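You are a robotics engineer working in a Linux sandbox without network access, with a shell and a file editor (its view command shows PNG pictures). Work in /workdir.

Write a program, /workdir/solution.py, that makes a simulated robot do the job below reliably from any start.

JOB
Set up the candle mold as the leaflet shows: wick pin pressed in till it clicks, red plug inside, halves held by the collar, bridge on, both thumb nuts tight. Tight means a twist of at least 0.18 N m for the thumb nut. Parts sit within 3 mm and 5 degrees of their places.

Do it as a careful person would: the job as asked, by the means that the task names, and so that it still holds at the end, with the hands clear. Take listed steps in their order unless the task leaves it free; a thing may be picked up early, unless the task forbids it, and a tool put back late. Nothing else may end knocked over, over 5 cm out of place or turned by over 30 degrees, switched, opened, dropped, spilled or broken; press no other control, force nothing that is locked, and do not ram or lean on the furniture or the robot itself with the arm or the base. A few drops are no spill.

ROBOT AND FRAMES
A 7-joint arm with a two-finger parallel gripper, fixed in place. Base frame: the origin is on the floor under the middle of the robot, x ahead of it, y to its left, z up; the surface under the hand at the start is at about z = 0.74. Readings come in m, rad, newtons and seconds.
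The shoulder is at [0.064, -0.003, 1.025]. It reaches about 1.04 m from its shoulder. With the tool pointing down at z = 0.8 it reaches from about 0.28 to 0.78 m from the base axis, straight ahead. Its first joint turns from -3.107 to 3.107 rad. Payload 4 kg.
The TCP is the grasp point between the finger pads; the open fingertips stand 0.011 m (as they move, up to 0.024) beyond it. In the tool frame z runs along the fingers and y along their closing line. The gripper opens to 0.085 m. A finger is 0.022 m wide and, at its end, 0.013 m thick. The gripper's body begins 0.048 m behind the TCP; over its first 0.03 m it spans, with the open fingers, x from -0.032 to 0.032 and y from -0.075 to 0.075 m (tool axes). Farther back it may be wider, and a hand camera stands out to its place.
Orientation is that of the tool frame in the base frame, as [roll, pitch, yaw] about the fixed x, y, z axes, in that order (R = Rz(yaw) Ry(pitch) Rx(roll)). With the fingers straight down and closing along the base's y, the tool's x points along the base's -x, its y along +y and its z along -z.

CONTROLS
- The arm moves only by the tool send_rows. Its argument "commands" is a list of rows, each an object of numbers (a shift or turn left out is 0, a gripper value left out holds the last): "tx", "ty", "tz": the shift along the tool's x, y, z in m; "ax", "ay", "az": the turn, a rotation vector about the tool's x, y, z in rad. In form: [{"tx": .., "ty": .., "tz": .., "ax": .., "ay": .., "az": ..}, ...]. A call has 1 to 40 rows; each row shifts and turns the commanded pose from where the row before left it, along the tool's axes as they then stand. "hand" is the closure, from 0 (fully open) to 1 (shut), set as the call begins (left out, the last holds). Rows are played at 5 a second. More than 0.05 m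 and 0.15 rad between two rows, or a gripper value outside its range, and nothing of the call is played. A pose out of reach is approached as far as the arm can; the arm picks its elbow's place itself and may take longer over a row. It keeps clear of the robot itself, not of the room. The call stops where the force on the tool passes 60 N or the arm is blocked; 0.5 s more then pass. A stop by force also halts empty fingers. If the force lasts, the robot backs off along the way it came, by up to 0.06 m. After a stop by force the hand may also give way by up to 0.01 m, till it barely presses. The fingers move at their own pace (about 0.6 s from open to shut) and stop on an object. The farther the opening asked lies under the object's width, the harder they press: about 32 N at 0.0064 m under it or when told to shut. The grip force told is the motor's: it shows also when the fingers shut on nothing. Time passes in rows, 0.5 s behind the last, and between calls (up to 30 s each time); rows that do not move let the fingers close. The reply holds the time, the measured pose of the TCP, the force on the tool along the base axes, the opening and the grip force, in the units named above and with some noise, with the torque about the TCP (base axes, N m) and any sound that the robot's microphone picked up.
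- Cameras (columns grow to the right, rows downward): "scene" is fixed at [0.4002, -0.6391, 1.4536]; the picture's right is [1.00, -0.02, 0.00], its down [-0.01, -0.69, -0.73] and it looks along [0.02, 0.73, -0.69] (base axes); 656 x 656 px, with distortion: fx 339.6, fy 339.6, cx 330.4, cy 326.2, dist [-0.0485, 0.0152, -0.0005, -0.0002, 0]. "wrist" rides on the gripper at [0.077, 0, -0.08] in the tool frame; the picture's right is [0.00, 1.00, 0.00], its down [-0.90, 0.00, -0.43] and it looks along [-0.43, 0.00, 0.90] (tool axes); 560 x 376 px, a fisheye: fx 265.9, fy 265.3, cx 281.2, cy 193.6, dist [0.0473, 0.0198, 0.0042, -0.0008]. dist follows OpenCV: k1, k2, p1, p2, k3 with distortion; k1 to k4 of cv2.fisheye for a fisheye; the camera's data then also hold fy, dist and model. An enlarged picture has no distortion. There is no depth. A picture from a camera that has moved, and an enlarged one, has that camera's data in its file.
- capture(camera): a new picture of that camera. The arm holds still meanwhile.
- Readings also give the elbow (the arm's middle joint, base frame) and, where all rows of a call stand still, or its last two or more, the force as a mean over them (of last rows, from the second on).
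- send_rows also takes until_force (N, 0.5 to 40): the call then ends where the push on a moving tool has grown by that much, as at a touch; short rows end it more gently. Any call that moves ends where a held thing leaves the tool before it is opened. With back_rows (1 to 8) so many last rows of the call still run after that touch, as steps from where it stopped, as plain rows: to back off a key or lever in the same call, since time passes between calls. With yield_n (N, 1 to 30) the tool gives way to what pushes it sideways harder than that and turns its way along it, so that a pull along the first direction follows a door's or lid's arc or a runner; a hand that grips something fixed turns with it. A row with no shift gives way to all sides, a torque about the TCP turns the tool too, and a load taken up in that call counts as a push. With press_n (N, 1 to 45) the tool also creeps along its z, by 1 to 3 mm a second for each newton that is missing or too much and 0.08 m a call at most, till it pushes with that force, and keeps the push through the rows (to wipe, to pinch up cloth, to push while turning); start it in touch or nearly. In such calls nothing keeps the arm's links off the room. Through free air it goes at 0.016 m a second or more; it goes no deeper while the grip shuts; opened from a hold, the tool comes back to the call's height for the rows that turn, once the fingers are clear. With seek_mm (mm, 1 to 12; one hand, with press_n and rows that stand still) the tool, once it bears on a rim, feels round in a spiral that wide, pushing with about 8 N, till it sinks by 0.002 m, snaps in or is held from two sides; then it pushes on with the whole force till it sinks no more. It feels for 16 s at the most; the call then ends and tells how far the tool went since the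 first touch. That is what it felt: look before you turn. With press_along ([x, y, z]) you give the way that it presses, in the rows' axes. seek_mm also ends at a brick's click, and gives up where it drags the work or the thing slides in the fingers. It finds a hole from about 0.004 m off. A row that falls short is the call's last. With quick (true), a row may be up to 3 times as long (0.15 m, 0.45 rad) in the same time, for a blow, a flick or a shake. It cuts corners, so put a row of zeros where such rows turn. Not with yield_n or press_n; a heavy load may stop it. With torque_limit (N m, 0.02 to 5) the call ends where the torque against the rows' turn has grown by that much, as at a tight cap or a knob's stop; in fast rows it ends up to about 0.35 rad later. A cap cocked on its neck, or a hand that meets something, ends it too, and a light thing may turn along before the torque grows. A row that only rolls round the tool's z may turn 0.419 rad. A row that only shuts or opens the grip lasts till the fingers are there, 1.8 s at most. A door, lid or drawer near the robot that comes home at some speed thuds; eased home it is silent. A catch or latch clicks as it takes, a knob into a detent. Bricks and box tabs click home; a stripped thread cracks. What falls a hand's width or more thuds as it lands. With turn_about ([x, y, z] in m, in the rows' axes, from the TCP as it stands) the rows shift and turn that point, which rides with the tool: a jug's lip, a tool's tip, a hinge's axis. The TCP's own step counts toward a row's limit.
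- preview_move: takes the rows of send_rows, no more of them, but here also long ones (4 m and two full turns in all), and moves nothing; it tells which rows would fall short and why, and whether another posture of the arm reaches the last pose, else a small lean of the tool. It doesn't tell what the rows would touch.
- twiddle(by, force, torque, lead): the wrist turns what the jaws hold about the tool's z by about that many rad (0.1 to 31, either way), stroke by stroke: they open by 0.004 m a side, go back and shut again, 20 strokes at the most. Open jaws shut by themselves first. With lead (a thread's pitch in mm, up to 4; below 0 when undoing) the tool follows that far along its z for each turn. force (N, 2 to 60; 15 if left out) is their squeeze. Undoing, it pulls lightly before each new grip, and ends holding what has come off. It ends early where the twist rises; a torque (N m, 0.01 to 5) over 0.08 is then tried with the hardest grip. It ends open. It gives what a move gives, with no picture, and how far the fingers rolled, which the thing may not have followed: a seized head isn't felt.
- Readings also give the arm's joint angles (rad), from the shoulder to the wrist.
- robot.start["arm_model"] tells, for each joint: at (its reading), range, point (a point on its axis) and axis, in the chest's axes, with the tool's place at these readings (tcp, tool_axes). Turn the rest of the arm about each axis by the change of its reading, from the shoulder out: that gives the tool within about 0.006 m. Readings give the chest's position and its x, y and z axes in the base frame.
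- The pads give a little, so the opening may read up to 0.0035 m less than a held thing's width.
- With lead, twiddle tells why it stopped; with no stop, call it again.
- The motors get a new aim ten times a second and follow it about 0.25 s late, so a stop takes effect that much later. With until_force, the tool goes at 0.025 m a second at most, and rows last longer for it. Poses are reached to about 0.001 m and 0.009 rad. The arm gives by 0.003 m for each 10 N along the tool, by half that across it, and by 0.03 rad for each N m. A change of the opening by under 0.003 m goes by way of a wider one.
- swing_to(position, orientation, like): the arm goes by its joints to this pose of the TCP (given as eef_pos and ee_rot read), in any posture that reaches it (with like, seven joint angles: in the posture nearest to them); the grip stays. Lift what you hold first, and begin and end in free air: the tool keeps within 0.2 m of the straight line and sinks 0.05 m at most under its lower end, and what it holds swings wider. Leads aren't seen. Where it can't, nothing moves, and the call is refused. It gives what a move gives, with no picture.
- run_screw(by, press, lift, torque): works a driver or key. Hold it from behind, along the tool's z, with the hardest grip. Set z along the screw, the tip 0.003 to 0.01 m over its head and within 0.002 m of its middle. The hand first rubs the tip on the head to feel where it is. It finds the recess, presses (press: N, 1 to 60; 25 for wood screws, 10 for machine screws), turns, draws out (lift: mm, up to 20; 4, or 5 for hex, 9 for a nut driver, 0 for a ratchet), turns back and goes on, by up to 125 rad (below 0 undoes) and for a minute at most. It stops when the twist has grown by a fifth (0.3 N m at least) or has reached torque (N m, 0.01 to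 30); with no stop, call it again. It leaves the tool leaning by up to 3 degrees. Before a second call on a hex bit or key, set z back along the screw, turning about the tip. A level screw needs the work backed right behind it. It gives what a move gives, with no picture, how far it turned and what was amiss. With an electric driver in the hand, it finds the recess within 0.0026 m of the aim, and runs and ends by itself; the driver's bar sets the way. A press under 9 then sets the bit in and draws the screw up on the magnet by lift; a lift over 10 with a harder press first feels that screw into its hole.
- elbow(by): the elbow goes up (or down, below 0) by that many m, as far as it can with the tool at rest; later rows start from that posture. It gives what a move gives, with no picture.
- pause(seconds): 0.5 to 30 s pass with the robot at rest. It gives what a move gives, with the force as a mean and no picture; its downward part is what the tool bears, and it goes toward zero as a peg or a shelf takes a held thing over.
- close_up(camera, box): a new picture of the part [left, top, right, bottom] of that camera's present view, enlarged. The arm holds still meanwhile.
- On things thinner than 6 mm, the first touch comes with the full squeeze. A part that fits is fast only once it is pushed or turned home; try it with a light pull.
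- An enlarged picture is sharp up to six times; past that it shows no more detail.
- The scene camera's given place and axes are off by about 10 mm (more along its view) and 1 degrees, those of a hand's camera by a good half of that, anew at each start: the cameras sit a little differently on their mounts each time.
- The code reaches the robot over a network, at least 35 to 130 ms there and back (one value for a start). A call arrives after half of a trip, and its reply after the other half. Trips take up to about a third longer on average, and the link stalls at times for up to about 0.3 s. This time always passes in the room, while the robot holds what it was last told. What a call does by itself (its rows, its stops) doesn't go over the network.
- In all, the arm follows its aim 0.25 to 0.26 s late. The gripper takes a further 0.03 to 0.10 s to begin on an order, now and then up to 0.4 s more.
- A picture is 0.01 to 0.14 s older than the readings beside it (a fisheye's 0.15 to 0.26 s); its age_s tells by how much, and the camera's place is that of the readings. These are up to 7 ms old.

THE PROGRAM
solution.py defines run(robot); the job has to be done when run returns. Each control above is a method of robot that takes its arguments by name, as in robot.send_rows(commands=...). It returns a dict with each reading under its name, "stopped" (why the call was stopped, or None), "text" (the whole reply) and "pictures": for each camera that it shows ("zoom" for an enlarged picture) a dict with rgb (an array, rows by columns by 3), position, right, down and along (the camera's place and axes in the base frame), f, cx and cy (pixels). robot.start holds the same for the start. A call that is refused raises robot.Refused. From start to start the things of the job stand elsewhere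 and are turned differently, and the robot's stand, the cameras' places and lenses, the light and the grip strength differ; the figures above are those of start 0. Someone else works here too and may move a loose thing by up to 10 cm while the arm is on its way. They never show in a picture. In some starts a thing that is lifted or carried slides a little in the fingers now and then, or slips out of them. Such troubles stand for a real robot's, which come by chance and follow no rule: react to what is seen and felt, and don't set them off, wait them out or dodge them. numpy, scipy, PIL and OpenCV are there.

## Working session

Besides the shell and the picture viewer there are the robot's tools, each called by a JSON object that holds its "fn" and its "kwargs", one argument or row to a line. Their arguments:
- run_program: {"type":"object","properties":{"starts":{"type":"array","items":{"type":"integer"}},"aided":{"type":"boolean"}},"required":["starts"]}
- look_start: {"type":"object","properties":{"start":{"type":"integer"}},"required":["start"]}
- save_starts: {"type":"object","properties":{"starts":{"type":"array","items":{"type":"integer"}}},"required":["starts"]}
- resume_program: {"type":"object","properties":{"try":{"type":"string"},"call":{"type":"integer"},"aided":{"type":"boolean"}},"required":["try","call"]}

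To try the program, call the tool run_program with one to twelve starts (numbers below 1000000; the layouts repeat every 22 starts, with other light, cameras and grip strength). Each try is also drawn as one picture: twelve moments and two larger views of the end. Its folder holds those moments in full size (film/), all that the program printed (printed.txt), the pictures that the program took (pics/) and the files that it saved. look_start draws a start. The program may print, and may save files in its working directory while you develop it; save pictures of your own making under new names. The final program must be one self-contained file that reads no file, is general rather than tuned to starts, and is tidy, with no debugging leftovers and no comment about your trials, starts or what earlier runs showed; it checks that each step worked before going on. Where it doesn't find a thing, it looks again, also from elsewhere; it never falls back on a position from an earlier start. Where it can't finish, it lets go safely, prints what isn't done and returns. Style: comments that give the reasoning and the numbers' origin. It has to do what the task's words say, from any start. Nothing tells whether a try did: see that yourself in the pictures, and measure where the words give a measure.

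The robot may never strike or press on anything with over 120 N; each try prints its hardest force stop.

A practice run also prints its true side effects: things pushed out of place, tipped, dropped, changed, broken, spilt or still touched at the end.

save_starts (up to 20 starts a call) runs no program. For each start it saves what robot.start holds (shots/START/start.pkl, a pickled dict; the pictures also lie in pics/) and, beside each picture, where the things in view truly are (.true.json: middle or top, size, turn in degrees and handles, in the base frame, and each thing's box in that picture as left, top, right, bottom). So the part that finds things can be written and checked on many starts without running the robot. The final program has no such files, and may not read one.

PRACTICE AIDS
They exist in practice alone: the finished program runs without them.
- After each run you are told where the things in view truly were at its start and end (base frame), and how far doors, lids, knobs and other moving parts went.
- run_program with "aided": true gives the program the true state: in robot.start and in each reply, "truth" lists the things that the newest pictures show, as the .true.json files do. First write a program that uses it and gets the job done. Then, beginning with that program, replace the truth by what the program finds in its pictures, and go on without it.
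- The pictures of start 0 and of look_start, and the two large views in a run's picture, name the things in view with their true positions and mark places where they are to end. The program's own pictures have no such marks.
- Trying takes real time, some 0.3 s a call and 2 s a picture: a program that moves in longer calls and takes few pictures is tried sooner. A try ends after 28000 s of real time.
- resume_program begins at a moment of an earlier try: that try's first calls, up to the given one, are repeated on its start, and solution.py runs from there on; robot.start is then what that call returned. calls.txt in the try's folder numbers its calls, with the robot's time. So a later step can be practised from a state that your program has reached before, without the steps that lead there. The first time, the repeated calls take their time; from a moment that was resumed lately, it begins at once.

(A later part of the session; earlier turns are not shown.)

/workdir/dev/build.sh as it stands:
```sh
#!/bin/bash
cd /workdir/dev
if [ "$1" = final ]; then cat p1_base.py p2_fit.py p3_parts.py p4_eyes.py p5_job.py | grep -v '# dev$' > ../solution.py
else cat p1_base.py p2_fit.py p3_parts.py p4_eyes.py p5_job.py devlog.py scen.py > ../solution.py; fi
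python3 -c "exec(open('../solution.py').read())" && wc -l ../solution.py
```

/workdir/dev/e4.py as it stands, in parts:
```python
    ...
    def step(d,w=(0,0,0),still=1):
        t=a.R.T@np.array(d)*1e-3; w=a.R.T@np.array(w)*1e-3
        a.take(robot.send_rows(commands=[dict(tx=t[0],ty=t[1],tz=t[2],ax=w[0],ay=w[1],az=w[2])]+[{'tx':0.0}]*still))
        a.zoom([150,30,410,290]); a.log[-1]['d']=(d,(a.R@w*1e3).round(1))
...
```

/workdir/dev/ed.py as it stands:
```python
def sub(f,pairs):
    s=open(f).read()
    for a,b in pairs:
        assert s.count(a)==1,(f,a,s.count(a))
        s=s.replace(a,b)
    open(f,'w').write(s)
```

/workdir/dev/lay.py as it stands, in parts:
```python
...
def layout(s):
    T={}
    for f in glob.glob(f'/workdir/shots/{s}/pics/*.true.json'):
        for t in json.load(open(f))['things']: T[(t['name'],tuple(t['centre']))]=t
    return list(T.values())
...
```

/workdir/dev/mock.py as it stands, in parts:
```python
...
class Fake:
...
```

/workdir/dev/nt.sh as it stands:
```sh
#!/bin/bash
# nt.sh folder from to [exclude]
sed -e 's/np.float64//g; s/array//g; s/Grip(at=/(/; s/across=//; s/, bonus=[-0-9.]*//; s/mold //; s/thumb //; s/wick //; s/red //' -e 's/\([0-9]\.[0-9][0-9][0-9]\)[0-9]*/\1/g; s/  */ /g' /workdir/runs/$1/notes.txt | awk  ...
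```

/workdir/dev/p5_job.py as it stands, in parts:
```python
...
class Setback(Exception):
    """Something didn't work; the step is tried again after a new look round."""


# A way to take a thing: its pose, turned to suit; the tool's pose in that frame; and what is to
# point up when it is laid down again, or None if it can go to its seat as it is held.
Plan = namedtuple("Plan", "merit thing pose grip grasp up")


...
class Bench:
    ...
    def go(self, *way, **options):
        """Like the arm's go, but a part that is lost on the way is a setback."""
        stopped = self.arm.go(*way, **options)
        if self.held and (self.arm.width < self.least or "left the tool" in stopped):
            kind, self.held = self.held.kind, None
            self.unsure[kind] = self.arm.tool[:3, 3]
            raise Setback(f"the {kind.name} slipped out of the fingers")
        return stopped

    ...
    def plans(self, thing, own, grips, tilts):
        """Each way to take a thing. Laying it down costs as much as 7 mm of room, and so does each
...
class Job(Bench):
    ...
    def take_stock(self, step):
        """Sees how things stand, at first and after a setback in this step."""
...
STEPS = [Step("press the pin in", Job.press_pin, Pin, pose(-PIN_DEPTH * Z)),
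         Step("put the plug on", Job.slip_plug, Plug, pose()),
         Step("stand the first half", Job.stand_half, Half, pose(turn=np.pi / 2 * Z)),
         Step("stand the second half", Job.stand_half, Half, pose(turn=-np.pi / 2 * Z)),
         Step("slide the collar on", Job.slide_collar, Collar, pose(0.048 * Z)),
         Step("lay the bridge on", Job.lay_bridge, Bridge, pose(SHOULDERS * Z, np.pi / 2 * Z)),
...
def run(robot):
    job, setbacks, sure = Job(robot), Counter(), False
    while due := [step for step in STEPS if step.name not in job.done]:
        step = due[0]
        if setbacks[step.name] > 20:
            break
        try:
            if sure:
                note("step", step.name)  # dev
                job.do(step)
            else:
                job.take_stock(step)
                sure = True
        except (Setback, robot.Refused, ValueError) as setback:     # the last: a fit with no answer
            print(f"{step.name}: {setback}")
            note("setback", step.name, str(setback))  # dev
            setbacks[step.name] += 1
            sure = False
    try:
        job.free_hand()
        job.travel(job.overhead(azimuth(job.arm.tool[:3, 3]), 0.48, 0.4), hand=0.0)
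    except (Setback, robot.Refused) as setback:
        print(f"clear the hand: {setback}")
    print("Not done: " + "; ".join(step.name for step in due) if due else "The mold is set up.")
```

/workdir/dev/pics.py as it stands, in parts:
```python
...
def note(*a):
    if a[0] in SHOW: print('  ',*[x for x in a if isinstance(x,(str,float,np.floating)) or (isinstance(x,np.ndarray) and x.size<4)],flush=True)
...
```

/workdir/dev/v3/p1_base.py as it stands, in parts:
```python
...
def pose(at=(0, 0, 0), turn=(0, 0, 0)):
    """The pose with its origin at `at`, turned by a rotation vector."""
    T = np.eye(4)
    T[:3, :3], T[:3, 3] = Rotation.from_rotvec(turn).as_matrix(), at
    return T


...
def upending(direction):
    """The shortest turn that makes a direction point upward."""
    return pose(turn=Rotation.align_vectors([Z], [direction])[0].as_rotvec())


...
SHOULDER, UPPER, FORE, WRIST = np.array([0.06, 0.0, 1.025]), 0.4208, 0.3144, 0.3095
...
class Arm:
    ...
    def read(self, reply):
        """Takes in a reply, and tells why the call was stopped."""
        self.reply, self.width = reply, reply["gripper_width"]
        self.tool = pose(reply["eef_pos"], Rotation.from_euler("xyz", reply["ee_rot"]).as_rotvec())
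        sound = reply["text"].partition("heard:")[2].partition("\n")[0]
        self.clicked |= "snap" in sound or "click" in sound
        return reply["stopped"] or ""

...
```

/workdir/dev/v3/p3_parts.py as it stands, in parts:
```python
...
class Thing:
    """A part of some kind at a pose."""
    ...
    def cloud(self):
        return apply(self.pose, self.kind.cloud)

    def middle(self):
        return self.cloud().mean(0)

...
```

View /tmp/m.png

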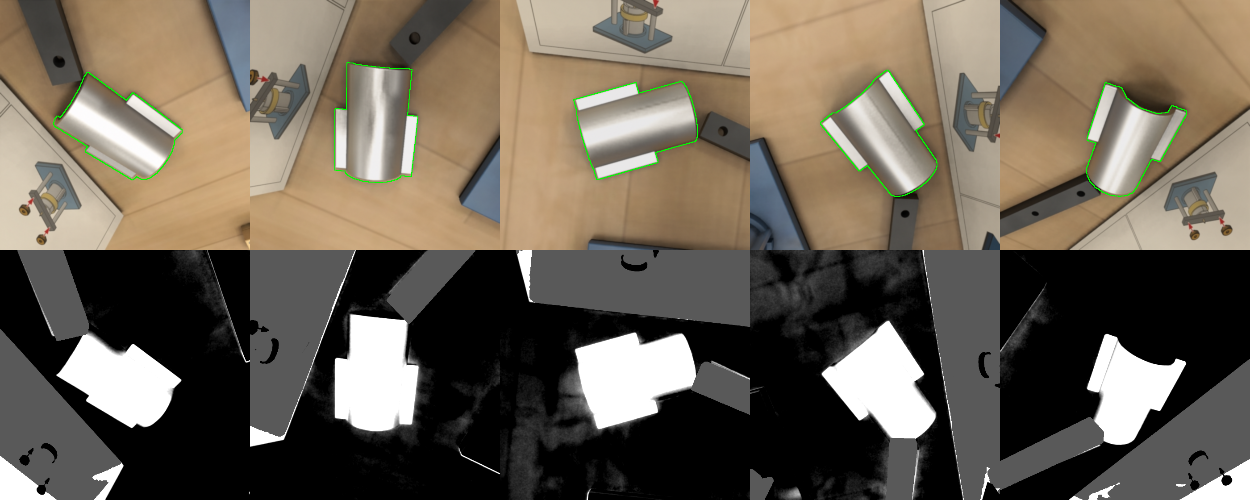

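```bash
cd /workdir/dev; python3 - <<'E'
from ed import sub
sub('p5_job.py',[
('''    """Something didn't work; the step is tried again after a new look round."""

''','''    """Something didn't work; the step is tried again after a new look round."""


class Slip(Setback):
    """A part has left the fingers. That comes by chance, and is no sign that the step can't work."""

'''),
('raise Setback(f"the {kind.name} slipped out of the fingers")','raise Slip(f"the {kind.name} slipped out of the fingers")'),
('setbacks[step.name] > 20','setbacks[step.name] > 7'),
('            setbacks[step.name] += 1\n','            setbacks[step.name] += 0.3 if isinstance(setback, Slip) else 1\n'),
])
E
cp scen.py scen_inj.py; cat > scen.py <<'E'
def _scenario(rng):
    STEPS[:]=[s for s in STEPS if s.kind]
E
./build.sh; rm -rf ../runs/027_start100/pics/{[5-9]??,1???,2???}_*
```

```text
1638 ../solution.py
```

{"fn": "run_program", "kwargs": {
  "starts": [100,102],
  "aided": true
}}

```text
start 100: the program ran to its end; ended at 835 s after 478 calls; force stops 0; side effects: none; picture: runs/028_start100/film.png
truly, at the start (base frame, m): mold plug middle [0.559, 0.143, 0.749], turned 154.0 degrees; mold half middle [0.752, 0.08, 0.78], turned 131.0 degrees; mold half middle [0.471, 0.102, 0.78], turned -153.0 degrees; mold collar middle [0.52, -0.073, 0.749], turned -54.0 degrees; wick bridge middle [0.767, -0.043, 0.746], turned -108.0 degrees; wick pin middle [0.708, 0.256, 0.804], turned -180.0 degrees; thumb nut middle [0.612, -0.259, 0.748], turned -150.0 degrees; thumb nut middle [0.595, -0.195, 0.748], turned 93.0 degrees; mold foot middle [0.64, 0.02, 0.799], turned -90.0 degrees
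truly, at the end (base frame, m): mold plug middle [0.64, 0.02, 0.765], turned 159.0 degrees; mold half middle [0.64, 0.032, 0.796], turned 90.0 degrees; mold half middle [0.64, 0.009, 0.796], turned -91.0 degrees; mold collar middle [0.64, 0.021, 0.813], turned -54.0 degrees; wick bridge middle [0.639, 0.02, 0.842], turned -90.0 degrees; wick pin middle [0.64, 0.02, 0.803], turned 137.0 degrees; thumb nut middle [0.64, 0.072, 0.862], turned -120.0 degrees; thumb nut middle [0.64, -0.032, 0.862], turned 104.0 degrees; mold foot middle [0.64, 0.02, 0.799], turned -90.0 degrees; clay wheel bead middle [0.58, -0.385, 0.748], turned -70.0 degrees
stand the first half: the mold half slipped out of the fingers
stand the second half: the mold half slipped out of the fingers
The mold is set up.

start 102: the program ran to its end; ended at 559 s after 376 calls; force stops 0; side effects: none; picture: runs/028_start102/film.png
truly, at the start (base frame, m): mold plug middle [0.549, 0.318, 0.749], turned 18.0 degrees; mold half middle [0.761, 0.139, 0.78], turned 108.0 degrees; mold half middle [0.591, 0.388, 0.78], turned -180.0 degrees; mold collar middle [0.529, -0.029, 0.749], turned -42.0 degrees; wick bridge middle [0.754, -0.023, 0.746], turned -64.0 degrees; wick pin middle [0.709, 0.406, 0.804], turned 180.0 degrees; thumb nut middle [0.628, 0.01, 0.748], turned 133.0 degrees; thumb nut middle [0.761, -0.144, 0.748], turned 128.0 degrees; clay wheel bead middle [0.58, -0.235, 0.748], turned -70.0 degrees; clay bowl bead middle [0.67, -0.235, 0.751], turned -70.0 degrees; mold foot middle [0.64, 0.17, 0.799], turned -90.0 degrees; clay ball bead middle [0.58, -0.32, 0.755], turned -70.0 degrees
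truly, at the end (base frame, m): mold plug middle [0.64, 0.17, 0.765], turned 6.0 degrees; mold half middle [0.64, 0.158, 0.796], turned -90.0 degrees; mold half middle [0.639, 0.181, 0.796], turned 90.0 degrees; mold collar middle [0.64, 0.17, 0.813], turned -52.0 degrees; wick bridge middle [0.639, 0.17, 0.842], turned -90.0 degrees; wick pin middle [0.64, 0.169, 0.803], turned 160.0 degrees; thumb nut middle [0.64, 0.118, 0.862], turned 123.0 degrees; thumb nut middle [0.64, 0.222, 0.862], turned 151.0 degrees; mold foot middle [0.64, 0.17, 0.799], turned -90.0 degrees; clay wheel bead middle [0.58, -0.235, 0.748], turned -70.0 degrees; clay bowl bead middle [0.67, -0.235, 0.751], turned -70.0 degrees
start the first nut: the thumb nut isn't where it was
The mold is set up.
```

```bash
cd /workdir; dev/nt.sh 028_start100 160 3000 "search|views|] step|spot|foot |sight|hold |feel|sits|tip " | cut -c1-170 | head -40
```

```text
[168 t=290] shut half 0.046
[201 t=333] take half -0.007 [0.47 0.12 0.76] tilt 0.000 ((0.003, 0, 0.064), ([0., 1., 0.]), width=0.045) [-1. -0. 0.]
[210 t=352] shut half 0.046
[225 t=392] located half 0.910 1.320 [-1. 0.08 0. ] | err [0.6 0. 1.5] tilt 90.0/90
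[225 t=392] take half -0.001 [0.44 0.04 0.76] tilt 1.000 ((0.003, 0, 0.064), ([0., 1., 0.]), width=0.045) [0. 0. 1.]
[235 t=431] shut half 0.046
[241 t=454] take half 0.011 [0.44 0.1 0.74] tilt 0.000 ((0.011, 0, 0.064), ([0., 1., 0.]), width=0.045) None
[254 t=470] shut half 0.046
 !! [256 t=473] ['STOP stopped in row 6: the held thing left the tool; the commanded pose is now the measuone']
[256 t=473] setback stand the second half the half slipped out of the fingers
[281 t=505] traces half 0.716 [0.44 0.12]
[289 t=535] located half 0.886 1.330 [-0.99 0.1 -0.02] | err [-0.3 -0. 1.6] tilt 91.1/90
[289 t=535] take half -0.002 [0.44 0.08 0.76] tilt 1.000 ((0.003, 0, 0.064), ([0., 1., 0.]), width=0.045) [0. 0. 1.]
[296 t=571] shut half 0.046
[302 t=596] take half 0.010 [0.44 0.16 0.74] tilt 0.000 ((0.011, 0, 0.064), ([0., 1., 0.]), width=0.045) None
[315 t=612] shut half 0.046
[336 t=643] take collar 0.008 [ 0.52 -0.07 0.74] tilt 0.000 ((0, 0, 0.013), ([0., 1., 0.]), width=0.058) None
[347 t=661] shut collar 0.058
[384 t=712] take bridge 0.008 [ 0.77 -0.04 0.74] tilt 0.000 ((0, 0, 0.011), ([0., 1., 0.]), width=0.02) None
[401 t=734] shut bridge 0.020
[420 t=756] take nut 0.008 [ 0.61 -0.26 0.74] tilt 0.000 ((0, 0, 0.013), ([0., 1., 0.]), width=0.027) None
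[431 t=774] shut nut 0.027
[447 t=791] take nut 0.008 [ 0.6 -0.2 0.74] tilt 0.000 ((0, 0, 0.013), ([0., 1., 0.]), width=0.027) None
[459 t=810] shut nut 0.028
```

```bash
cd /workdir/dev; cat mock2.py | cut -c1-220; echo; sed -n 1,60p mock.py | cut -c1-200
```

```text
import time
src=open('mock.py').read(); exec(src[:src.index('for n in map(int')])
import lay
rng=np.random.default_rng(int(sys.argv[1]))
def insp(s,kind,near,known):
    t=min([t for t in s.loose if t.kind is kind],key=lambda t:norm(t.middle()-near))
    if kind is Bridge and abs(t.pose[2,2])<.7: t.pose=pose((*t.pose[:2,3],s.table),np.arctan2(t.pose[1,0],t.pose[0,0])*Z)
    if kind.flips and t.pose[2,2]<0: t.pose=t.pose@pose(kind.height*Z,np.pi*X)
    return t
Bench.inspect=insp
CASES=[(Pin,X),(Pin,X),(Half,X),(Pin,X),(Pin,X),(Pin,X),(Half,X),(Half,-X),(Half,(-.93,-.37,0)),(Nut,X),(Nut,-Z),(Nut,(.68,0,.73)),(Plug,X),(Collar,X),(Bridge,Y)]
for rep in range(int(sys.argv[2])):
  for kind,up in CASES:
    n=rng.integers(22); TR=lay.layout(n)
    if not any(t['name']=='mold foot' for t in TR): continue
    r=Fake(); job=Job(r); job.take_stock(STEPS[0])
    for st in STEPS:
        if st.kind is kind: break
        if st.kind: job.done[st.name]=st; job.loose.remove(next(t for t in job.loose if t.kind is st.kind))
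    th=next(t for t in job.loose if t.kind is kind)
    R=np.eye(4); R[:3,:3]=Rotation.align_vectors([Z],[up])[0].as_matrix(); 
    others=job.tops(job.built()+[t for t in job.loose if t is not th])
    while True:
        th.pose=pose((rng.uniform(.42,.82),job.foot[1,3]+rng.uniform(-.3,.3),0),rng.uniform(0,6.3)*Z)@R
        th.pose=pose((job.table-th.cloud()[:,2].min())*Z)@th.pose
        if apart(th.cloud(),others).min()>0.003 and (job.floor(th.cloud())==job.table).all(): break
    job.find=lambda k,c:[th]; LOG.clear(); t0=time.time(); d=apart(th.cloud(),others).min()
    try: job.pick(kind,1); job.tip=0*Z; st.work(job,st.seat); res='ok'
    except Setback as e: res='FAIL '+str(e)
    print(n,kind.name,np.round(up,1),'gap %.0f'%(d*1e3),res,'%.0fs'%(time.time()-t0),' | '.join(l.replace(kind.name,'') for l in LOG),flush=True)

import sys,json,glob,pickle
import numpy as np
np.set_printoptions(precision=3,suppress=True,linewidth=200)
LOG=[]
def note(*a):
    if a[0] in('take',): LOG.append('%s m=%.1f r=%.3f tilt=%.2f w=%.0f%s'%(a[1],a[2]*1e3,norm(a[3][:2]-SHOULDER[:2]),a[5],a[6].width*1e3,'' if a[7] is None else ' up=%s'%a[7].round(1)))
    if a[0]=='setback': LOG.append('SETBACK m=0 '+a[2])
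for f in('p1_base','p2_fit','p3_parts','p4_eyes','p5_job'): exec(open(f+'.py').read())
K={'mold plug':Plug,'mold half':Half,'mold collar':Collar,'wick bridge':Bridge,'thumb nut':Nut,'wick pin':Pin,'mold foot':Foot}
class Fake:
    Refused=ValueError
    def __init__(s): s.T=placed(hand(np.pi),np.array([.3175,.3326,.987])); s.w=.085; s.t=0; s.start=s.r()
    def r(s,**k): return {'eef_pos':s.T[:3,3],'ee_rot':Rotation.from_matrix(s.T[:3,:3]).as_euler('xyz'),'gripper_width':s.w,'stopped':None,'text':'heard: snap' if any(f.function=='press_pin' for f in 
    def send_rows(s,commands,hand=None,**k):
        assert 0<len(commands)<=40
        for c in commands:
            v=[c.get(n,0) for n in('tx','ty','tz','ax','ay','az')]; assert norm(v[:3])<=.05 and norm(v[3:])<=.15
            s.T=s.T@pose(v[:3],v[3:]); sp,b,j=posture(s.T); s.t+=.2
            if sp>.7345 or not .15<b<2.15 or abs(j)>3.0:
                m='  !! posture %.3f %.2f %.2f in %s'%(sp,b,j,[f.function for f in inspect.stack(0)[2:7]])
                if not LOG or LOG[-1][-30:]!=m[-30:]: LOG.append(m)
        s.t+=.8
        if hand is not None:
            s.w=OPEN*(1-hand)
            if hand==1: s.w=next((f.frame.f_locals['plan'].grip.width for f in inspect.stack(0) if f.function=='take'),.005)
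        return s.r()
    def twiddle(s,**k): return s.r(stopped='torque')
import inspect
Eyes.wide=lambda s:None; Eyes.zoom=lambda s,*a:None
Eyes.measure=lambda s,v,o,g,*a:(g,1.0); Eyes.calibrate=lambda s,v,f:(f,1.0)
def clutter(s,*a): return np.vstack([[0,0,0]]+[np.array(ring(t['size'][0]/2,12))+[*t['centre'][:2],.77] for t in TR if 'clay' in t['name']])
Eyes.clutter=clutter
def search(s,views,kind,grid,z,count):
    out=[]
    for t in TR:
        if K.get(t['name']) is kind:
            a=np.radians(t['yaw'])+(kind is Foot)*np.pi/2; out.append(pose((*t['centre'][:2],z),a*Z)@pose(-0.0115*X*(kind is Half)))
    return out
Eyes.search=search
for n in map(int,sys.argv[1:]) if sys.argv[1:] else range(22):
    import lay; TR=lay.layout(n)
    if not any(t['name']=='mold foot' for t in TR): TR.append({'name':'mold foot','yaw':-90,'centre':np.array([t['centre'] for t in TR if t['name']=='wick pin'][0])-[.069,.236,0]})
    LOG.clear(); r=Fake(); print(n,end=' '); run(r); print('   t=%.0f'%r.t,' | '.join(l for l in LOG if 'tilt=0.00' not in l and 'tilt=-0.00' not in l or float(l.split('m=')[1].split()[0])<8))
```

```bash
cd /workdir/dev; cat > far.py <<'E'
# best first plan for a half that lies at a distance from the shoulder, by heading
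src=open('mock.py').read(); exec(src[:src.index('for n in map(int')])
import lay
TR=lay.layout(0); r=Fake(); job=Job(r); job.take_stock(STEPS[0]); job.clutter=np.zeros((0,3))
for name,kind,up in (('half dome',Half,X),('half cup',Half,-X),('half rocked',Half,(-.93,-.37,0)),('pin',Pin,X),('nut edge',Nut,X),('nut',Nut,Z),('collar',Collar,Z),('plug',Plug,Z),('bridge',Bridge,Z)):
    print(name)
    for rad in (.72,.74,.76,.78,.80,.83):
        row=[]
        for yaw in np.radians(np.arange(0,360,30)):
            th=Thing(kind,pose(turn=yaw*Z)@upending(np.array(up,float))); c=th.middle(); th.pose=pose((SHOULDER[0]+rad*np.cos(-.3)-c[0],rad*np.sin(-.3)-c[1],job.table-th.cloud()[:,2].min()))@th.pose
            job.loose=[th]; m=max(p.merit for p in job.plans(th,kind.grips,kind.grips+kind.catches,np.arange(-3,6)/5))
            row.append('   X' if m<-.5 else '%4.0f'%(m*1e3))
        print('  %.2f'%rad,*row,flush=True)
E
timeout 560 python3 far.py
```

```text
Traceback (most recent call last):
  File "/workdir/dev/far.py", line 4, in <module>
    TR=lay.layout(0); r=Fake(); job=Job(r); job.take_stock(STEPS[0]); job.clutter=np.zeros((0,3))
                                            ~~~~~~~~~~~~~~^^^^^^^^^^
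  File "<string>", line 688, in take_stock
  File "<string>", line 170, in calibrate
  File "<string>", line 167, in find_foot
Setback: the foot isn't to be seen
```

```bash
cd /workdir/dev; sed -i "s/^TR=lay.layout(0);/TR=next(t for t in map(lay.layout,range(22)) if any(x['name']=='mold foot' for x in t));/" far.py; timeout 560 python3 far.py
```

```text
half dome
  0.72   -5    2    2   -5   -4   -4   -4   -5   -5    2    2   -5
  0.74   -5    2    2   -5   -4   -4   -4   -5   -5    2    2   -5
  0.76   -2    2  -42   -8   -4   -4   -4   -4  -47    2    2   -5
  0.78    2    2  -42  -47   -4   -4   -4   -4  -47  -42    2   -2
  0.80    2    2  -42  -47   -5   -4   -4   -5  -47  -42    2    2
  0.83    2    2  -42  -48   -5   -5   -5   -8  -48  -42    2    2
half cup
  0.72   -6   -6   -7    1   -1   -5   -5    1    1   -7   -6   -6
  0.74   -7   -7   -8    1   -1   -5   -1    1   -1   -7   -7   -7
  0.76   -7   -7  -15   -5    1   -6   -1    1  -16   -8   -7   -7
  0.78   -7   -7  -15  -15    1   -1   -1    1  -16  -16   -7   -7
  0.80   -7   -7  -15  -15    1   -1   -1    1  -16  -16   -7   -7
  0.83   -7   -8  -52  -36    1   -2   -1    1  -42  -42   -8   -7
half rocked
  0.72  -10  -11   -6   -6  -10  -10   -6   -6  -13  -12  -12  -13
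  0.74  -14  -11   -6   -6  -10  -10   -6   -6  -13  -12  -13  -13
  0.76  -14  -14  -12   -6  -12  -12   -6  -13  -13  -13  -13  -13
  0.78  -38  -37  -36   -6  -12   -7   -6  -13  -13  -13  -13  -37
  0.80  -38  -37  -36   -6   -7   -7   -6  -13  -13  -13  -38  -37
  0.83  -39  -39  -36   -6   -7   -7   -6  -13  -14  -39  -39  -37
pin
  0.72   -6    5    5   -7   -6   -6   -6   -6   -7    5   -6   -6
  0.74   -6    5   -8   -7   -6   -6   -6   -6   -8    5   -6   -6
  0.76   -7    5  -37   -8   -7   -7   -7   -7  -39   -8    5   -7
  0.78   -7    5  -37  -39   -7   -7   -7   -7  -39  -28    5   -7
  0.80   -7    5  -45  -39   -7   -7   -7   -7  -45  -37    5   -7
  0.83   -7    5  -45  -45   -7   -7   -7   -8  -45  -45    5   -7
nut edge
  0.72   -6   -1   -1   -6   -6   -7   -7   -6   -6   -1   -1   -6
  0.74   -7   -1   -1   -7   -7   -7   -7   -7   -7   -1   -1   -7
  0.76   -1   -1   -7   -7   -7   -7   -7   -7   -7   -1   -1   -7
  0.78   -1   -1   -7   -7   -7   -7   -7   -7   -7   -7   -1   -7
  0.80   -1   -1   -7   -7   -7   -7   -7   -7   -7   -7   -1   -1
  0.83   -1   -1   -7   -7   -8   -7   -7   -8   -7   -7   -1   -1
nut
  0.72    8    8    8    8    8    8    8    8    8    8    8    8
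  0.74    1    1    1    1    1    1    1    1    1    1    1    1
  0.76    1    1    1    1    1    1    1    1    1    1    1    1
  0.78    1    1    1    1    1    1    1    1    1    1    1    1
  0.80    0    0    0    0    0    0    0    0    0    0    0    0
  0.83    0    0    0    0    0    0    0    0    0    0    0    0
collar
  0.72    8    8    8    8    8    8    8    8    8    8    8    8
  0.74    1    1    1    1    1    1    1    1    1    1    1    1
  0.76    1    1    1    1    1    1    1    1    1    1    1    1
  0.78    1    1    1    1    1    1    1    1    1    1    1    1
  0.80    0    0    0    0    0    0    0    0    0    0    0    0
  0.83    0    0    0    0    0    0    0    0    0    0    0    0
plug
  0.72    8    8    8    8    8    8    8    8    8    8    8    8
  0.74    1    1    1    1    1    1    1    1    1    1    1    1
  0.76    1    1    1    1    1    1    1    1    1    1    1    1
  0.78    1    1    1    1    1    1    1    1    1    1    1    1
  0.80    0    0    0    0    0    0    0    0    0    0    0    0
  0.83    0    0    0    0    0    0    0    0    0    0    0    0
bridge
  0.72    8    8    7    7    8    8    8    8    7    7    8    8
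  0.74    1    1   -1   -0    1    1    1    1   -0   -0    1    1
  0.76    1    0    X   -1    0    1    1    0    X   -1    0    1
  0.78    0    0    X    X    0    0    0    0    X    X    0    0
  0.80    0   -0    X    X   -0    0    0   -0    X    X   -0    0
  0.83   -0   -1    X    X   -0    0   -0   -1    X    X   -0    0
```

```bash
cd /workdir/dev; cat > scen.py <<'E'
def _scenario(rng):
    STEPS[:]=[s for s in STEPS if s.kind]
    names=[k.name for k in (Pin,Plug,Half,Collar,Bridge,Nut)]
    for k in rng.choice(6,5,p=np.array([1.2,1,2,1.3,1.3,2])/8.8):
        ph=[('check_foot',0),('check_foot',1),('present',2),('present',3),('bring',0),('set_down',0),('set_down',1)][rng.choice(7,p=[.35,.27,.15,.06,.05,.06,.06])]
        _INJ.append([names[k],*ph,round(rng.uniform(.4,1),2)])
    note('inject',str(_INJ))
E
./build.sh
```

```text
1643 ../solution.py
```

{"fn": "run_program", "kwargs": {
  "starts": [103,104,105,106],
  "aided": true
}}

```text
start 103: the program ran to its end; ended at 1749 s after 862 calls; force stops 0; side effects: none; picture: runs/029_start103/film.png
truly, at the start (base frame, m): mold plug middle [0.464, 0.254, 0.749], turned -57.0 degrees; mold half middle [0.586, 0.405, 0.78], turned 98.0 degrees; mold half middle [0.655, 0.239, 0.78], turned 84.0 degrees; mold collar middle [0.563, 0.025, 0.749], turned -16.0 degrees; wick bridge middle [0.742, -0.028, 0.746], turned 175.0 degrees; wick pin middle [0.759, 0.356, 0.804], turned 180.0 degrees; thumb nut middle [0.531, -0.07, 0.748], turned 159.0 degrees; thumb nut middle [0.634, -0.073, 0.748], turned 83.0 degrees; clay wheel bead middle [0.63, -0.285, 0.748], turned -70.0 degrees; mold foot middle [0.69, 0.12, 0.799], turned -90.0 degrees
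truly, at the end (base frame, m): mold plug middle [0.69, 0.12, 0.765], turned -89.0 degrees; mold half middle [0.69, 0.109, 0.796], turned -91.0 degrees; mold half middle [0.69, 0.132, 0.796], turned 89.0 degrees; mold collar middle [0.691, 0.12, 0.813], turned -143.0 degrees; wick bridge middle [0.689, 0.119, 0.842], turned 90.0 degrees; wick pin middle [0.69, 0.12, 0.803], turned -33.0 degrees; thumb nut middle [0.69, 0.068, 0.862], turned 124.0 degrees; thumb nut middle [0.69, 0.172, 0.862], turned 64.0 degrees; mold foot middle [0.69, 0.12, 0.799], turned -90.0 degrees; clay wheel bead middle [0.63, -0.285, 0.748], turned -70.0 degrees
press the pin in: the wick pin slipped out of the fingers
press the pin in: the fingers missed the wick pin
press the pin in: the fingers missed the wick pin
press the pin in: the wick pin slipped out of the fingers
stand the first half: the mold half slipped out of the fingers
slide the collar on: the collar slipped out of the fingers
lay the bridge on: the bridge slipped out of the fingers
start the first nut: the thumb nut slipped out of the fingers
The mold is set up.

start 104: the program ran to its end; ended at 1494 s after 815 calls; force stops 0; side effects: none; picture: runs/029_start104/film.png
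truly, at the start (base frame, m): mold plug middle [0.524, 0.082, 0.749], turned 139.0 degrees; mold half middle [0.514, 0.187, 0.78], turned 49.0 degrees; mold half middle [0.732, -0.017, 0.78], turned 178.0 degrees; mold collar middle [0.454, -0.004, 0.749], turned -94.0 degrees; wick bridge middle [0.684, -0.132, 0.746], turned -172.0 degrees; wick pin middle [0.708, 0.306, 0.804], turned 180.0 degrees; thumb nut middle [0.641, -0.251, 0.748], turned 180.0 degrees; thumb nut middle [0.671, -0.188, 0.748], turned 76.0 degrees; clay wheel bead middle [0.58, -0.335, 0.748], turned -70.0 degrees; clay bowl bead middle [0.67, -0.335, 0.751], turned -70.0 degrees; clay ball bead middle [0.58, -0.42, 0.755], turned -70.0 degrees; clay barrel bead middle [0.66, -0.42, 0.749], turned -70.0 degrees; clay bird middle [0.735, -0.38, 0.763], turned -90.0 degrees; mold foot middle [0.64, 0.07, 0.799], turned -90.0 degrees; totem foot middle [0.63, -0.55, 0.761], turned -90.0 degrees
truly, at the end (base frame, m): mold plug middle [0.637, 0.069, 0.765], turned 126.0 degrees; mold half middle [0.637, 0.058, 0.796], turned -90.0 degrees; mold half middle [0.637, 0.081, 0.796], turned 90.0 degrees; mold collar middle [0.637, 0.07, 0.813], turned -158.0 degrees; wick bridge middle [0.637, 0.068, 0.842], turned -90.0 degrees; wick pin middle [0.637, 0.069, 0.803], turned 149.0 degrees; thumb nut middle [0.638, 0.017, 0.862], turned -175.0 degrees; thumb nut middle [0.637, 0.121, 0.862], turned 77.0 degrees; mold foot middle [0.638, 0.069, 0.799], turned -90.0 degrees; clay wheel bead middle [0.58, -0.335, 0.748], turned -70.0 degrees
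slide the collar on: the collar slipped out of the fingers
lay the bridge on: the bridge slipped out of the fingers
lay the bridge on: the bridge slipped out of the fingers
lay the bridge on: the bridge slipped out of the fingers
The mold is set up.

start 105: the program ran to its end; ended at 2343 s after 1125 calls; force stops 0; side effects: none; picture: runs/029_start105/film.png
truly, at the start (base frame, m): mold plug middle [0.585, 0.193, 0.749], turned -83.0 degrees; mold half middle [0.629, 0.289, 0.78], turned -88.0 degrees; mold half middle [0.469, 0.278, 0.78], turned 104.0 degrees; mold collar middle [0.511, 0.009, 0.749], turned 165.0 degrees; wick bridge middle [0.709, -0.094, 0.746], turned -85.0 degrees; wick pin middle [0.708, 0.306, 0.804], turned -180.0 degrees; thumb nut middle [0.517, -0.078, 0.748], turned -94.0 degrees; thumb nut middle [0.575, -0.14, 0.748], turned -65.0 degrees; clay wheel bead middle [0.58, -0.335, 0.748], turned -70.0 degrees; clay ball bead middle [0.58, -0.42, 0.755], turned -70.0 degrees; clay bowl bead middle [0.67, -0.335, 0.751], turned -70.0 degrees; clay barrel bead middle [0.66, -0.42, 0.749], turned -70.0 degrees; totem foot middle [0.63, -0.55, 0.761], turned -90.0 degrees; clay bird middle [0.735, -0.379, 0.763], turned -90.0 degrees
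truly, at the end (base frame, m): mold plug middle [0.64, 0.07, 0.765], turned -89.0 degrees; mold half middle [0.64, 0.059, 0.796], turned -89.0 degrees; mold half middle [0.64, 0.082, 0.796], turned 91.0 degrees; mold collar middle [0.639, 0.071, 0.813], turned 170.0 degrees; wick bridge middle [0.639, 0.069, 0.842], turned 90.0 degrees; wick pin middle [0.64, 0.07, 0.803], turned 152.0 degrees; thumb nut middle [0.64, 0.018, 0.862], turned -133.0 degrees; thumb nut middle [0.64, 0.122, 0.862], turned -84.0 degrees; mold foot middle [0.64, 0.07, 0.799], turned -90.0 degrees; clay wheel bead middle [0.58, -0.335, 0.748], turned -70.0 degrees
put the plug on: the red plug slipped out of the fingers
stand the first half: the mold half slipped out of the fingers
stand the second half: the mold half slipped out of the fingers
slide the collar on: the collar slipped out of the fingers
slide the collar on: the collar slipped out of the fingers
lay the bridge on: the bridge slipped out of the fingers
lay the bridge on: the bridge slipped out of the fingers
lay the bridge on: the fingers missed the bridge
lay the bridge on: something is in the way
lay the bridge on: something is in the way
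lay the bridge on: something is in the way
lay the bridge on: something is in the way
The mold is set up.

start 106: the program ran to its end; ended at 748 s after 439 calls; force stops 0; side effects: none; picture: runs/029_start106/film.png
truly, at the start (base frame, m): mold plug middle [0.46, 0.132, 0.749], turned 121.0 degrees; mold half middle [0.651, 0.325, 0.78], turned 147.0 degrees; mold half middle [0.639, 0.229, 0.78], turned -23.0 degrees; mold collar middle [0.513, -0.055, 0.749], turned -56.0 degrees; wick bridge middle [0.705, -0.126, 0.746], turned 33.0 degrees; wick pin middle [0.708, 0.256, 0.804], turned 180.0 degrees; thumb nut middle [0.509, -0.239, 0.748], turned -136.0 degrees; thumb nut middle [0.642, -0.311, 0.748], turned 80.0 degrees; mold foot middle [0.64, 0.02, 0.799], turned -90.0 degrees; clay wheel bead middle [0.58, -0.385, 0.748], turned -70.0 degrees
truly, at the end (base frame, m): mold plug middle [0.64, 0.02, 0.765], turned 104.0 degrees; mold half middle [0.641, 0.009, 0.796], turned -89.0 degrees; mold half middle [0.64, 0.032, 0.796], turned 91.0 degrees; mold collar middle [0.64, 0.02, 0.813], turned -74.0 degrees; wick bridge middle [0.64, 0.019, 0.842], turned 90.0 degrees; wick pin middle [0.64, 0.02, 0.803], turned 140.0 degrees; thumb nut middle [0.64, -0.032, 0.862], turned 180.0 degrees; thumb nut middle [0.64, 0.072, 0.862], turned 97.0 degrees; mold foot middle [0.64, 0.02, 0.799], turned -90.0 degrees; clay wheel bead middle [0.58, -0.385, 0.748], turned -70.0 degrees
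slide the collar on: the collar slipped out of the fingers
start the first nut: the thumb nut slipped out of the fingers
The mold is set up.
```

```bash
cd /workdir/dev; cat sum.py | head -30
```

```text
import sys,glob,re
# usage: sum.py run [pattern]
pat=sys.argv[2] if len(sys.argv)>2 else 'setback|## |located|STOP|Traceback|Error'
for d in sorted(glob.glob('/workdir/runs/%s*'%sys.argv[1])):
    print('==',d.split('/')[-1],open(d+'/calls.txt').read().strip().split('\n')[-1][:40],'|',open(d+'/printed.txt').read().strip().split('\n')[-1][:150])
    try:
        for l in open(d+'/notes.txt'):
            if re.search(pat,l): print('  ',l.strip()[:190])
    except FileNotFoundError: pass
```

```bash
cd /workdir; dev/nt.sh 029_start103 0 330 "search|views|] step|foot |sight|feel|sits|tip " | cut -c1-170 | head -50; echo; n=$(grep -n "drop \['bridge" runs/029_start105/notes.txt | head -1 | cut -d: -f1); grep -o "^\[[0-9]* t" runs/029_start105/notes.txt | head -0; sed -n "$n,\$p" runs/029_start105/notes.txt | head -3 | cut -c1-100
```

```text
[0 t=0] inject [['nut', 'check_foot', 0, 0.44], ['collar', 'check_foot', 1, 0.71], ['bridge', 'check_foot', 0, 0.44], ['half', 'check_foot', 0, 0.81], ['pin', 'present', 
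[16 t=38] calib 0.797 [0.69 0.12 0.75] [[-0.01 -0.9 -0.43 0.08] [ 1. -0.01 -0. -0. ] [-0. -0.43 0.91 -0.08] [ 0. 0. 0. 1. ]]
[28 t=54] take pin 0.006 [0.76 0.36 0.75] tilt -0.500 ((0, 0, 0.091), ([0., 1., 0.]), width=0.005) None
[46 t=91] shut pin 0.005
 ## drop ['pin', 'present', -1, 0.62] at [0.66 0.03 0.98]
[52 t=101] setback press the pin in the pin slipped out of the fingers
[67 t=123] traces pin 0.036 [0.7 0.02]
[78 t=159] located pin 0.809 [(6.0), (1.0)] [1. 0.07 0.01] | err [ 0.1 0.3 -0.9] tilt 89.7/90
[78 t=159] take pin -0.042 [0.67 0.04 0.74] tilt -0.200 ((0, 0, 0.06), ([0., 1., 0.]), width=0.005) [ 1. -0. -0.]
[88 t=193] shut pin 0.000
[88 t=193] setback press the pin in the fingers missed the pin
[104 t=216] traces pin 0.029 [0.71 0.03]
[115 t=250] located pin 0.763 [(2.0), (7.0)] [-0.09 1. -0.01] | err [-1.6 0.6 -0.8] tilt 90.4/90
[115 t=250] take pin -0.036 [0.67 0.04 0.74] tilt -0.000 ((0, 0, 0.091), ([0., 1., 0.]), width=0.005) [ 1. -0. -0.]
[124 t=284] shut pin 0.000
[124 t=284] setback press the pin in the fingers missed the pin
[141 t=308] traces pin 0.028 [0.71 0.03]
[153 t=344] located pin 0.752 [(7.0), (3.0)] [-0.18 -0.98 -0.01] | err [ 0.6 -0. -0.6] tilt 90.3/90
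[153 t=344] take pin -0.018 [0.67 0.04 0.74] tilt 0.000 ((0, 0, 0.091), ([0., 1., 0.]), width=0.005) [ 1. -0. -0.]
[163 t=379] shut pin 0.005
[163 t=379] spot 0.015 [0.41 0.04 0.74]
[178 t=422] located pin 0.851 [(6.0), (2.0)] [0. 1. 0.] | err [ 0.1 -0.1 -0.6] tilt 90.0/90
[178 t=422] take pin 0.004 [0.41 0.04 0.74] tilt 1.000 ((0, 0, 0.091), ([0., 1., 0.]), width=0.005) None
[191 t=462] shut pin 0.005
 !! [193 t=472] ['heard: thud', 'STOP stopped in row 37: the held thing left the tool; the commanded pose is now the measuone']
[193 t=472] setback press the pin in the pin slipped out of the fingers
[208 t=492] traces pin 0.022 [0.5 0.05]
[217 t=526] located pin 0.864 [(6.0), (1.5)] [-0.47 0.88 -0. ] | err [ 0.4 0.1 -1.2] tilt 90.1/90
[217 t=526] take pin -0.006 [0.52 0.09 0.74] tilt 0.000 ((0, 0, 0.06), ([0., 1., 0.]), width=0.005) [-1. -0. 0.]
[227 t=559] shut pin 0.005
[227 t=559] spot 0.016 [0.41 0.04 0.74]
[242 t=600] located pin 0.852 [(6.0), (2.0)] [ 0.5 0.87 -0. ] | err [ 0.5 0.6 -0.9] tilt 90.2/90
[242 t=600] take pin 0.004 [0.41 0.04 0.74] tilt 1.000 ((0, 0, 0.091), ([0., 1., 0.]), width=0.005) None
[254 t=640] shut pin 0.005
[260 t=655] hold pin 0.863 0.863 [0.22 0.83 0. ] [ 0.21 -0.14 0. ] | err [ 0.4 -0. 0.5] tilt 0.3/0
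[264 t=665] hold pin 0.963 0.963 [ 0.92 -0.18 0.01] [-0.17 -0.58 0. ] | err [ 1. -0.3 -0.7] tilt 0.6/0
[268 t=669] pin [0. 0. 0.] [-0.13 -0.02 0.22] [0.3, 0.3, 1.6]
[269 t=669] hold pin 0.812 0.812 [-0.94 -0.31 0.01] [-0.2 0.59 -0. ] | err [ 0.4 0.3 -0.7] tilt 0.5/0
[272 t=673] pin [0. 0. 0.] [ 0.37 -0.66 -2.96] [-0.6, 0.2, -0.5]
 !! [273 t=675] ['heard: snap']
[273 t=675] pressed 20 1.134 [0.2, -0.2, 7.3] True
[281 t=686] take plug 0.008 [0.46 0.25 0.74] tilt 0.000 ((0, 0, 0.015), ([0., 1., 0.]), width=0.037) None
[296 t=707] shut plug 0.036
[297 t=707] hold plug 0.485 0.500 [-0.81 0.25 0. ] [-0. 0. -0.] | err [ 0.5 0.5 -0.7] tilt 0.0/0
[302 t=713] hold plug 0.794 0.794 [-0.39 -0.01 1.42] [ 0.03 -2.09 0. ] | err [0.2 0.9 1.1] tilt 2.1/0
[319 t=738] traces half 0.093 [0.58 0.38]
[329 t=762] located half 0.250 -0.060 [ 0.01 -0. 1. ] | err [-0.2 -0.2 -0.9] tilt 0.4/0

    ## drop ['bridge', 'check_foot', -1, 0.7] at [0.64 0.03 0.9 ]
[558 t=1077] setback lay the bridge on the bridge slipped out of the fingers
[561 t=1080] foot 0.924 [-0.34  0.71  0.  ] 0.924 | err [-0.1 -0.3 -0.6] tilt 0.0/0
```

```bash
cd /workdir; dev/nt.sh 029_start105 640 1070 "search|views|] step|foot |feel|sits|tip " | cut -c1-170 | head -70
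```

```text
[645 t=1281] located bridge 0.687 0.470 [-0. 1. 0.08] | err [ 0.5 0.2 -0.3] tilt 85.2/90
[645 t=1281] take bridge -0.008 [ 0.71 -0.11 0.75] tilt 0.000 ((0, 0, 0.006), ([0., 0., 1.]), width=0.012) [-0. 1. 0.08]
[651 t=1305] shut bridge 0.012
[651 t=1305] spot 0.018 [ 0.7 -0.11 0.75]
[669 t=1353] located bridge 0.725 0.540 [ 0. -1. 0.09] | err [ 0.9 -0.4 -0.4] tilt 85.1/90
[669 t=1353] take bridge -0.008 [ 0.71 -0.11 0.75] tilt -0.000 ((-0.04, 0, 0.006), ([0., 0., 1.]), width=0.012) [ 0. -1. 0.09]
[675 t=1378] shut bridge 0.012
[675 t=1378] spot 0.018 [ 0.7 -0.11 0.75]
[693 t=1425] located bridge 0.745 0.590 [-0. -1. 0.05] | err [-0.4 -1.1 -0.5] tilt 87.0/90
[693 t=1425] take bridge -0.007 [ 0.71 -0.11 0.75] tilt -0.000 ((-0.04, 0, 0.006), ([0., 0., 1.]), width=0.012) [0. 1. 0.05]
[702 t=1455] shut bridge 0.012
[702 t=1455] spot 0.018 [ 0.71 -0.13 0.75]
[721 t=1502] located bridge 0.754 0.600 [0. 1. 0.03] | err [-0.2 0. -0.4] tilt 88.5/90
[721 t=1502] take bridge -0.006 [ 0.71 -0.14 0.75] tilt 0.000 ((-0.04, 0, 0.006), ([0., 0., 1.]), width=0.012) [0. 1. 0.03]
[728 t=1530] shut bridge 0.012
[728 t=1530] spot 0.018 [ 0.68 -0.19 0.75]
 !! [731 t=1537] ['STOP stopped in row 9: the held thing left the tool; the commanded pose is now the measuone']
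[731 t=1537] setback lay the bridge on the bridge slipped out of the fingers
[768 t=1594] traces bridge 0.106 [ 0.61 -0.23]
[778 t=1620] located bridge 0.704 0.720 [-0. -0.19 0.98] | err [-0.2 -0.2 0.8] tilt 11.1/0
[778 t=1620] take bridge -0.003 [ 0.57 -0.23 0.74] tilt 0.000 ((0, 0, 0.011), ([0., 1., 0.]), width=0.02) [0. 0. 1.]
[784 t=1645] shut bridge 0.021
[784 t=1645] spot 0.018 [ 0.5 -0.23 0.74]
[798 t=1684] located bridge 0.552 0.370 [-0. -0.27 0.96] | err [ 0.2 -0.5 1.4] tilt 15.5/0
[798 t=1684] take bridge -0.032 [ 0.5 -0.23 0.74] tilt -0.000 ((0, 0, 0.011), ([0., 1., 0.]), width=0.02) [0. 0. 1.]
[805 t=1710] shut bridge 0.021
[805 t=1710] spot 0.018 [ 0.5 -0.23 0.74]
[819 t=1749] located bridge 0.709 0.710 [ 0. -0.33 0.94] | err [-0.1 -0.3 2. ] tilt 19.3/0
[819 t=1749] take bridge -0.034 [ 0.5 -0.23 0.74] tilt 0.000 ((0, 0, 0.011), ([0., 1., 0.]), width=0.02) [0. 0. 1.]
[829 t=1776] shut bridge 0.000
[829 t=1776] setback lay the bridge on the fingers missed the bridge
[856 t=1815] traces bridge 0.054 [ 0.51 -0.24]
[864 t=1838] located bridge 0.718 0.740 [0. 0.36 0.93] | err [-0.6 0.5 2.1] tilt 20.9/0
[864 t=1838] take bridge -0.036 [ 0.49 -0.24 0.74] tilt -0.000 ((0, 0, 0.011), ([0., 1., 0.]), width=0.02) [0. 0. 1.]
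[871 t=1865] setback lay the bridge on something is in the way
[898 t=1906] traces bridge 0.051 [ 0.51 -0.24]
[907 t=1930] located bridge 0.690 0.680 [0. 0.35 0.94] | err [-0.4 0.2 2. ] tilt 20.3/0
[907 t=1930] take bridge -0.037 [ 0.49 -0.24 0.74] tilt 0.000 ((0.04, 0, 0.006), ([-0., -1., -0.]), width=0.02) [0. 0. 1.]
[914 t=1953] setback lay the bridge on something is in the way
[940 t=1990] traces bridge 0.045 [ 0.51 -0.24]
[949 t=2014] located bridge 0.767 0.850 [ 0. -0.33 0.94] | err [-0.2 -0.4 1.9] tilt 19.4/0
[949 t=2014] take bridge -0.037 [ 0.49 -0.24 0.74] tilt -0.000 ((0.04, 0, 0.006), ([0., 1., 0.]), width=0.02) [0. 0. 1.]
[953 t=2036] setback lay the bridge on something is in the way
[979 t=2072] traces bridge 0.050 [ 0.51 -0.24]
[988 t=2096] located bridge 0.746 0.810 [0. 0.37 0.93] | err [-0.6 0.3 2.2] tilt 21.5/0
[988 t=2096] take bridge -0.038 [ 0.49 -0.24 0.74] tilt -0.400 ((0.04, 0, 0.006), ([-0., -1., -0.]), width=0.02) [0. 0. 1.]
[993 t=2116] setback lay the bridge on something is in the way
[1019 t=2154] traces bridge 0.046 [ 0.51 -0.24]
[1031 t=2181] located bridge 0.684 0.660 [-0. -0. 1.] | err [ 0.1 -0.5 -0.6] tilt 0.2/0
[1031 t=2181] take bridge 0.007 [ 0.49 -0.24 0.74] tilt 0.000 ((0, 0, 0.011), ([0., 1., 0.]), width=0.02) None
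[1033 t=2195] sight bridge 0.900 [-0.37 0.79 0. ] | err [-0.3 0.3 -0.6] tilt 0.0/0
[1037 t=2203] sight bridge 0.842 [-0.11 0.01 0. ] | err [-0.4 0.4 -0.6] tilt 0.0/0
[1042 t=2209] shut bridge 0.020
[1043 t=2209] hold bridge 0.700 0.700 [-0.45 0.03 0. ] [-0. 0. -0.01] | err [-0.6 -0.2 -0.6] tilt 0.0/0
[1049 t=2216] hold bridge 0.608 0.392 [-0.13 0.06 -2.15] [ 0.02 0.33 -0.07] | err [ 0.4 0.2 -0.5] tilt 0.3/0
[1059 t=2229] traces nut 0.207 [ 0.52 -0.08]
[1067 t=2252] located nut 0.811 0.880 [-0.06 -0.02 1. ] | err [-0.1 0.5 -0.1] tilt 3.5/0
[1067 t=2252] take nut 0.008 [ 0.58 -0.14 0.74] tilt 0.000 ((0, 0, 0.013), ([0., 1., 0.]), width=0.027) None
[1069 t=2268] sight nut 0.983 [-0.56 -0.46 0. ] | err [-0.1 0. -0.6] tilt 0.0/0
```

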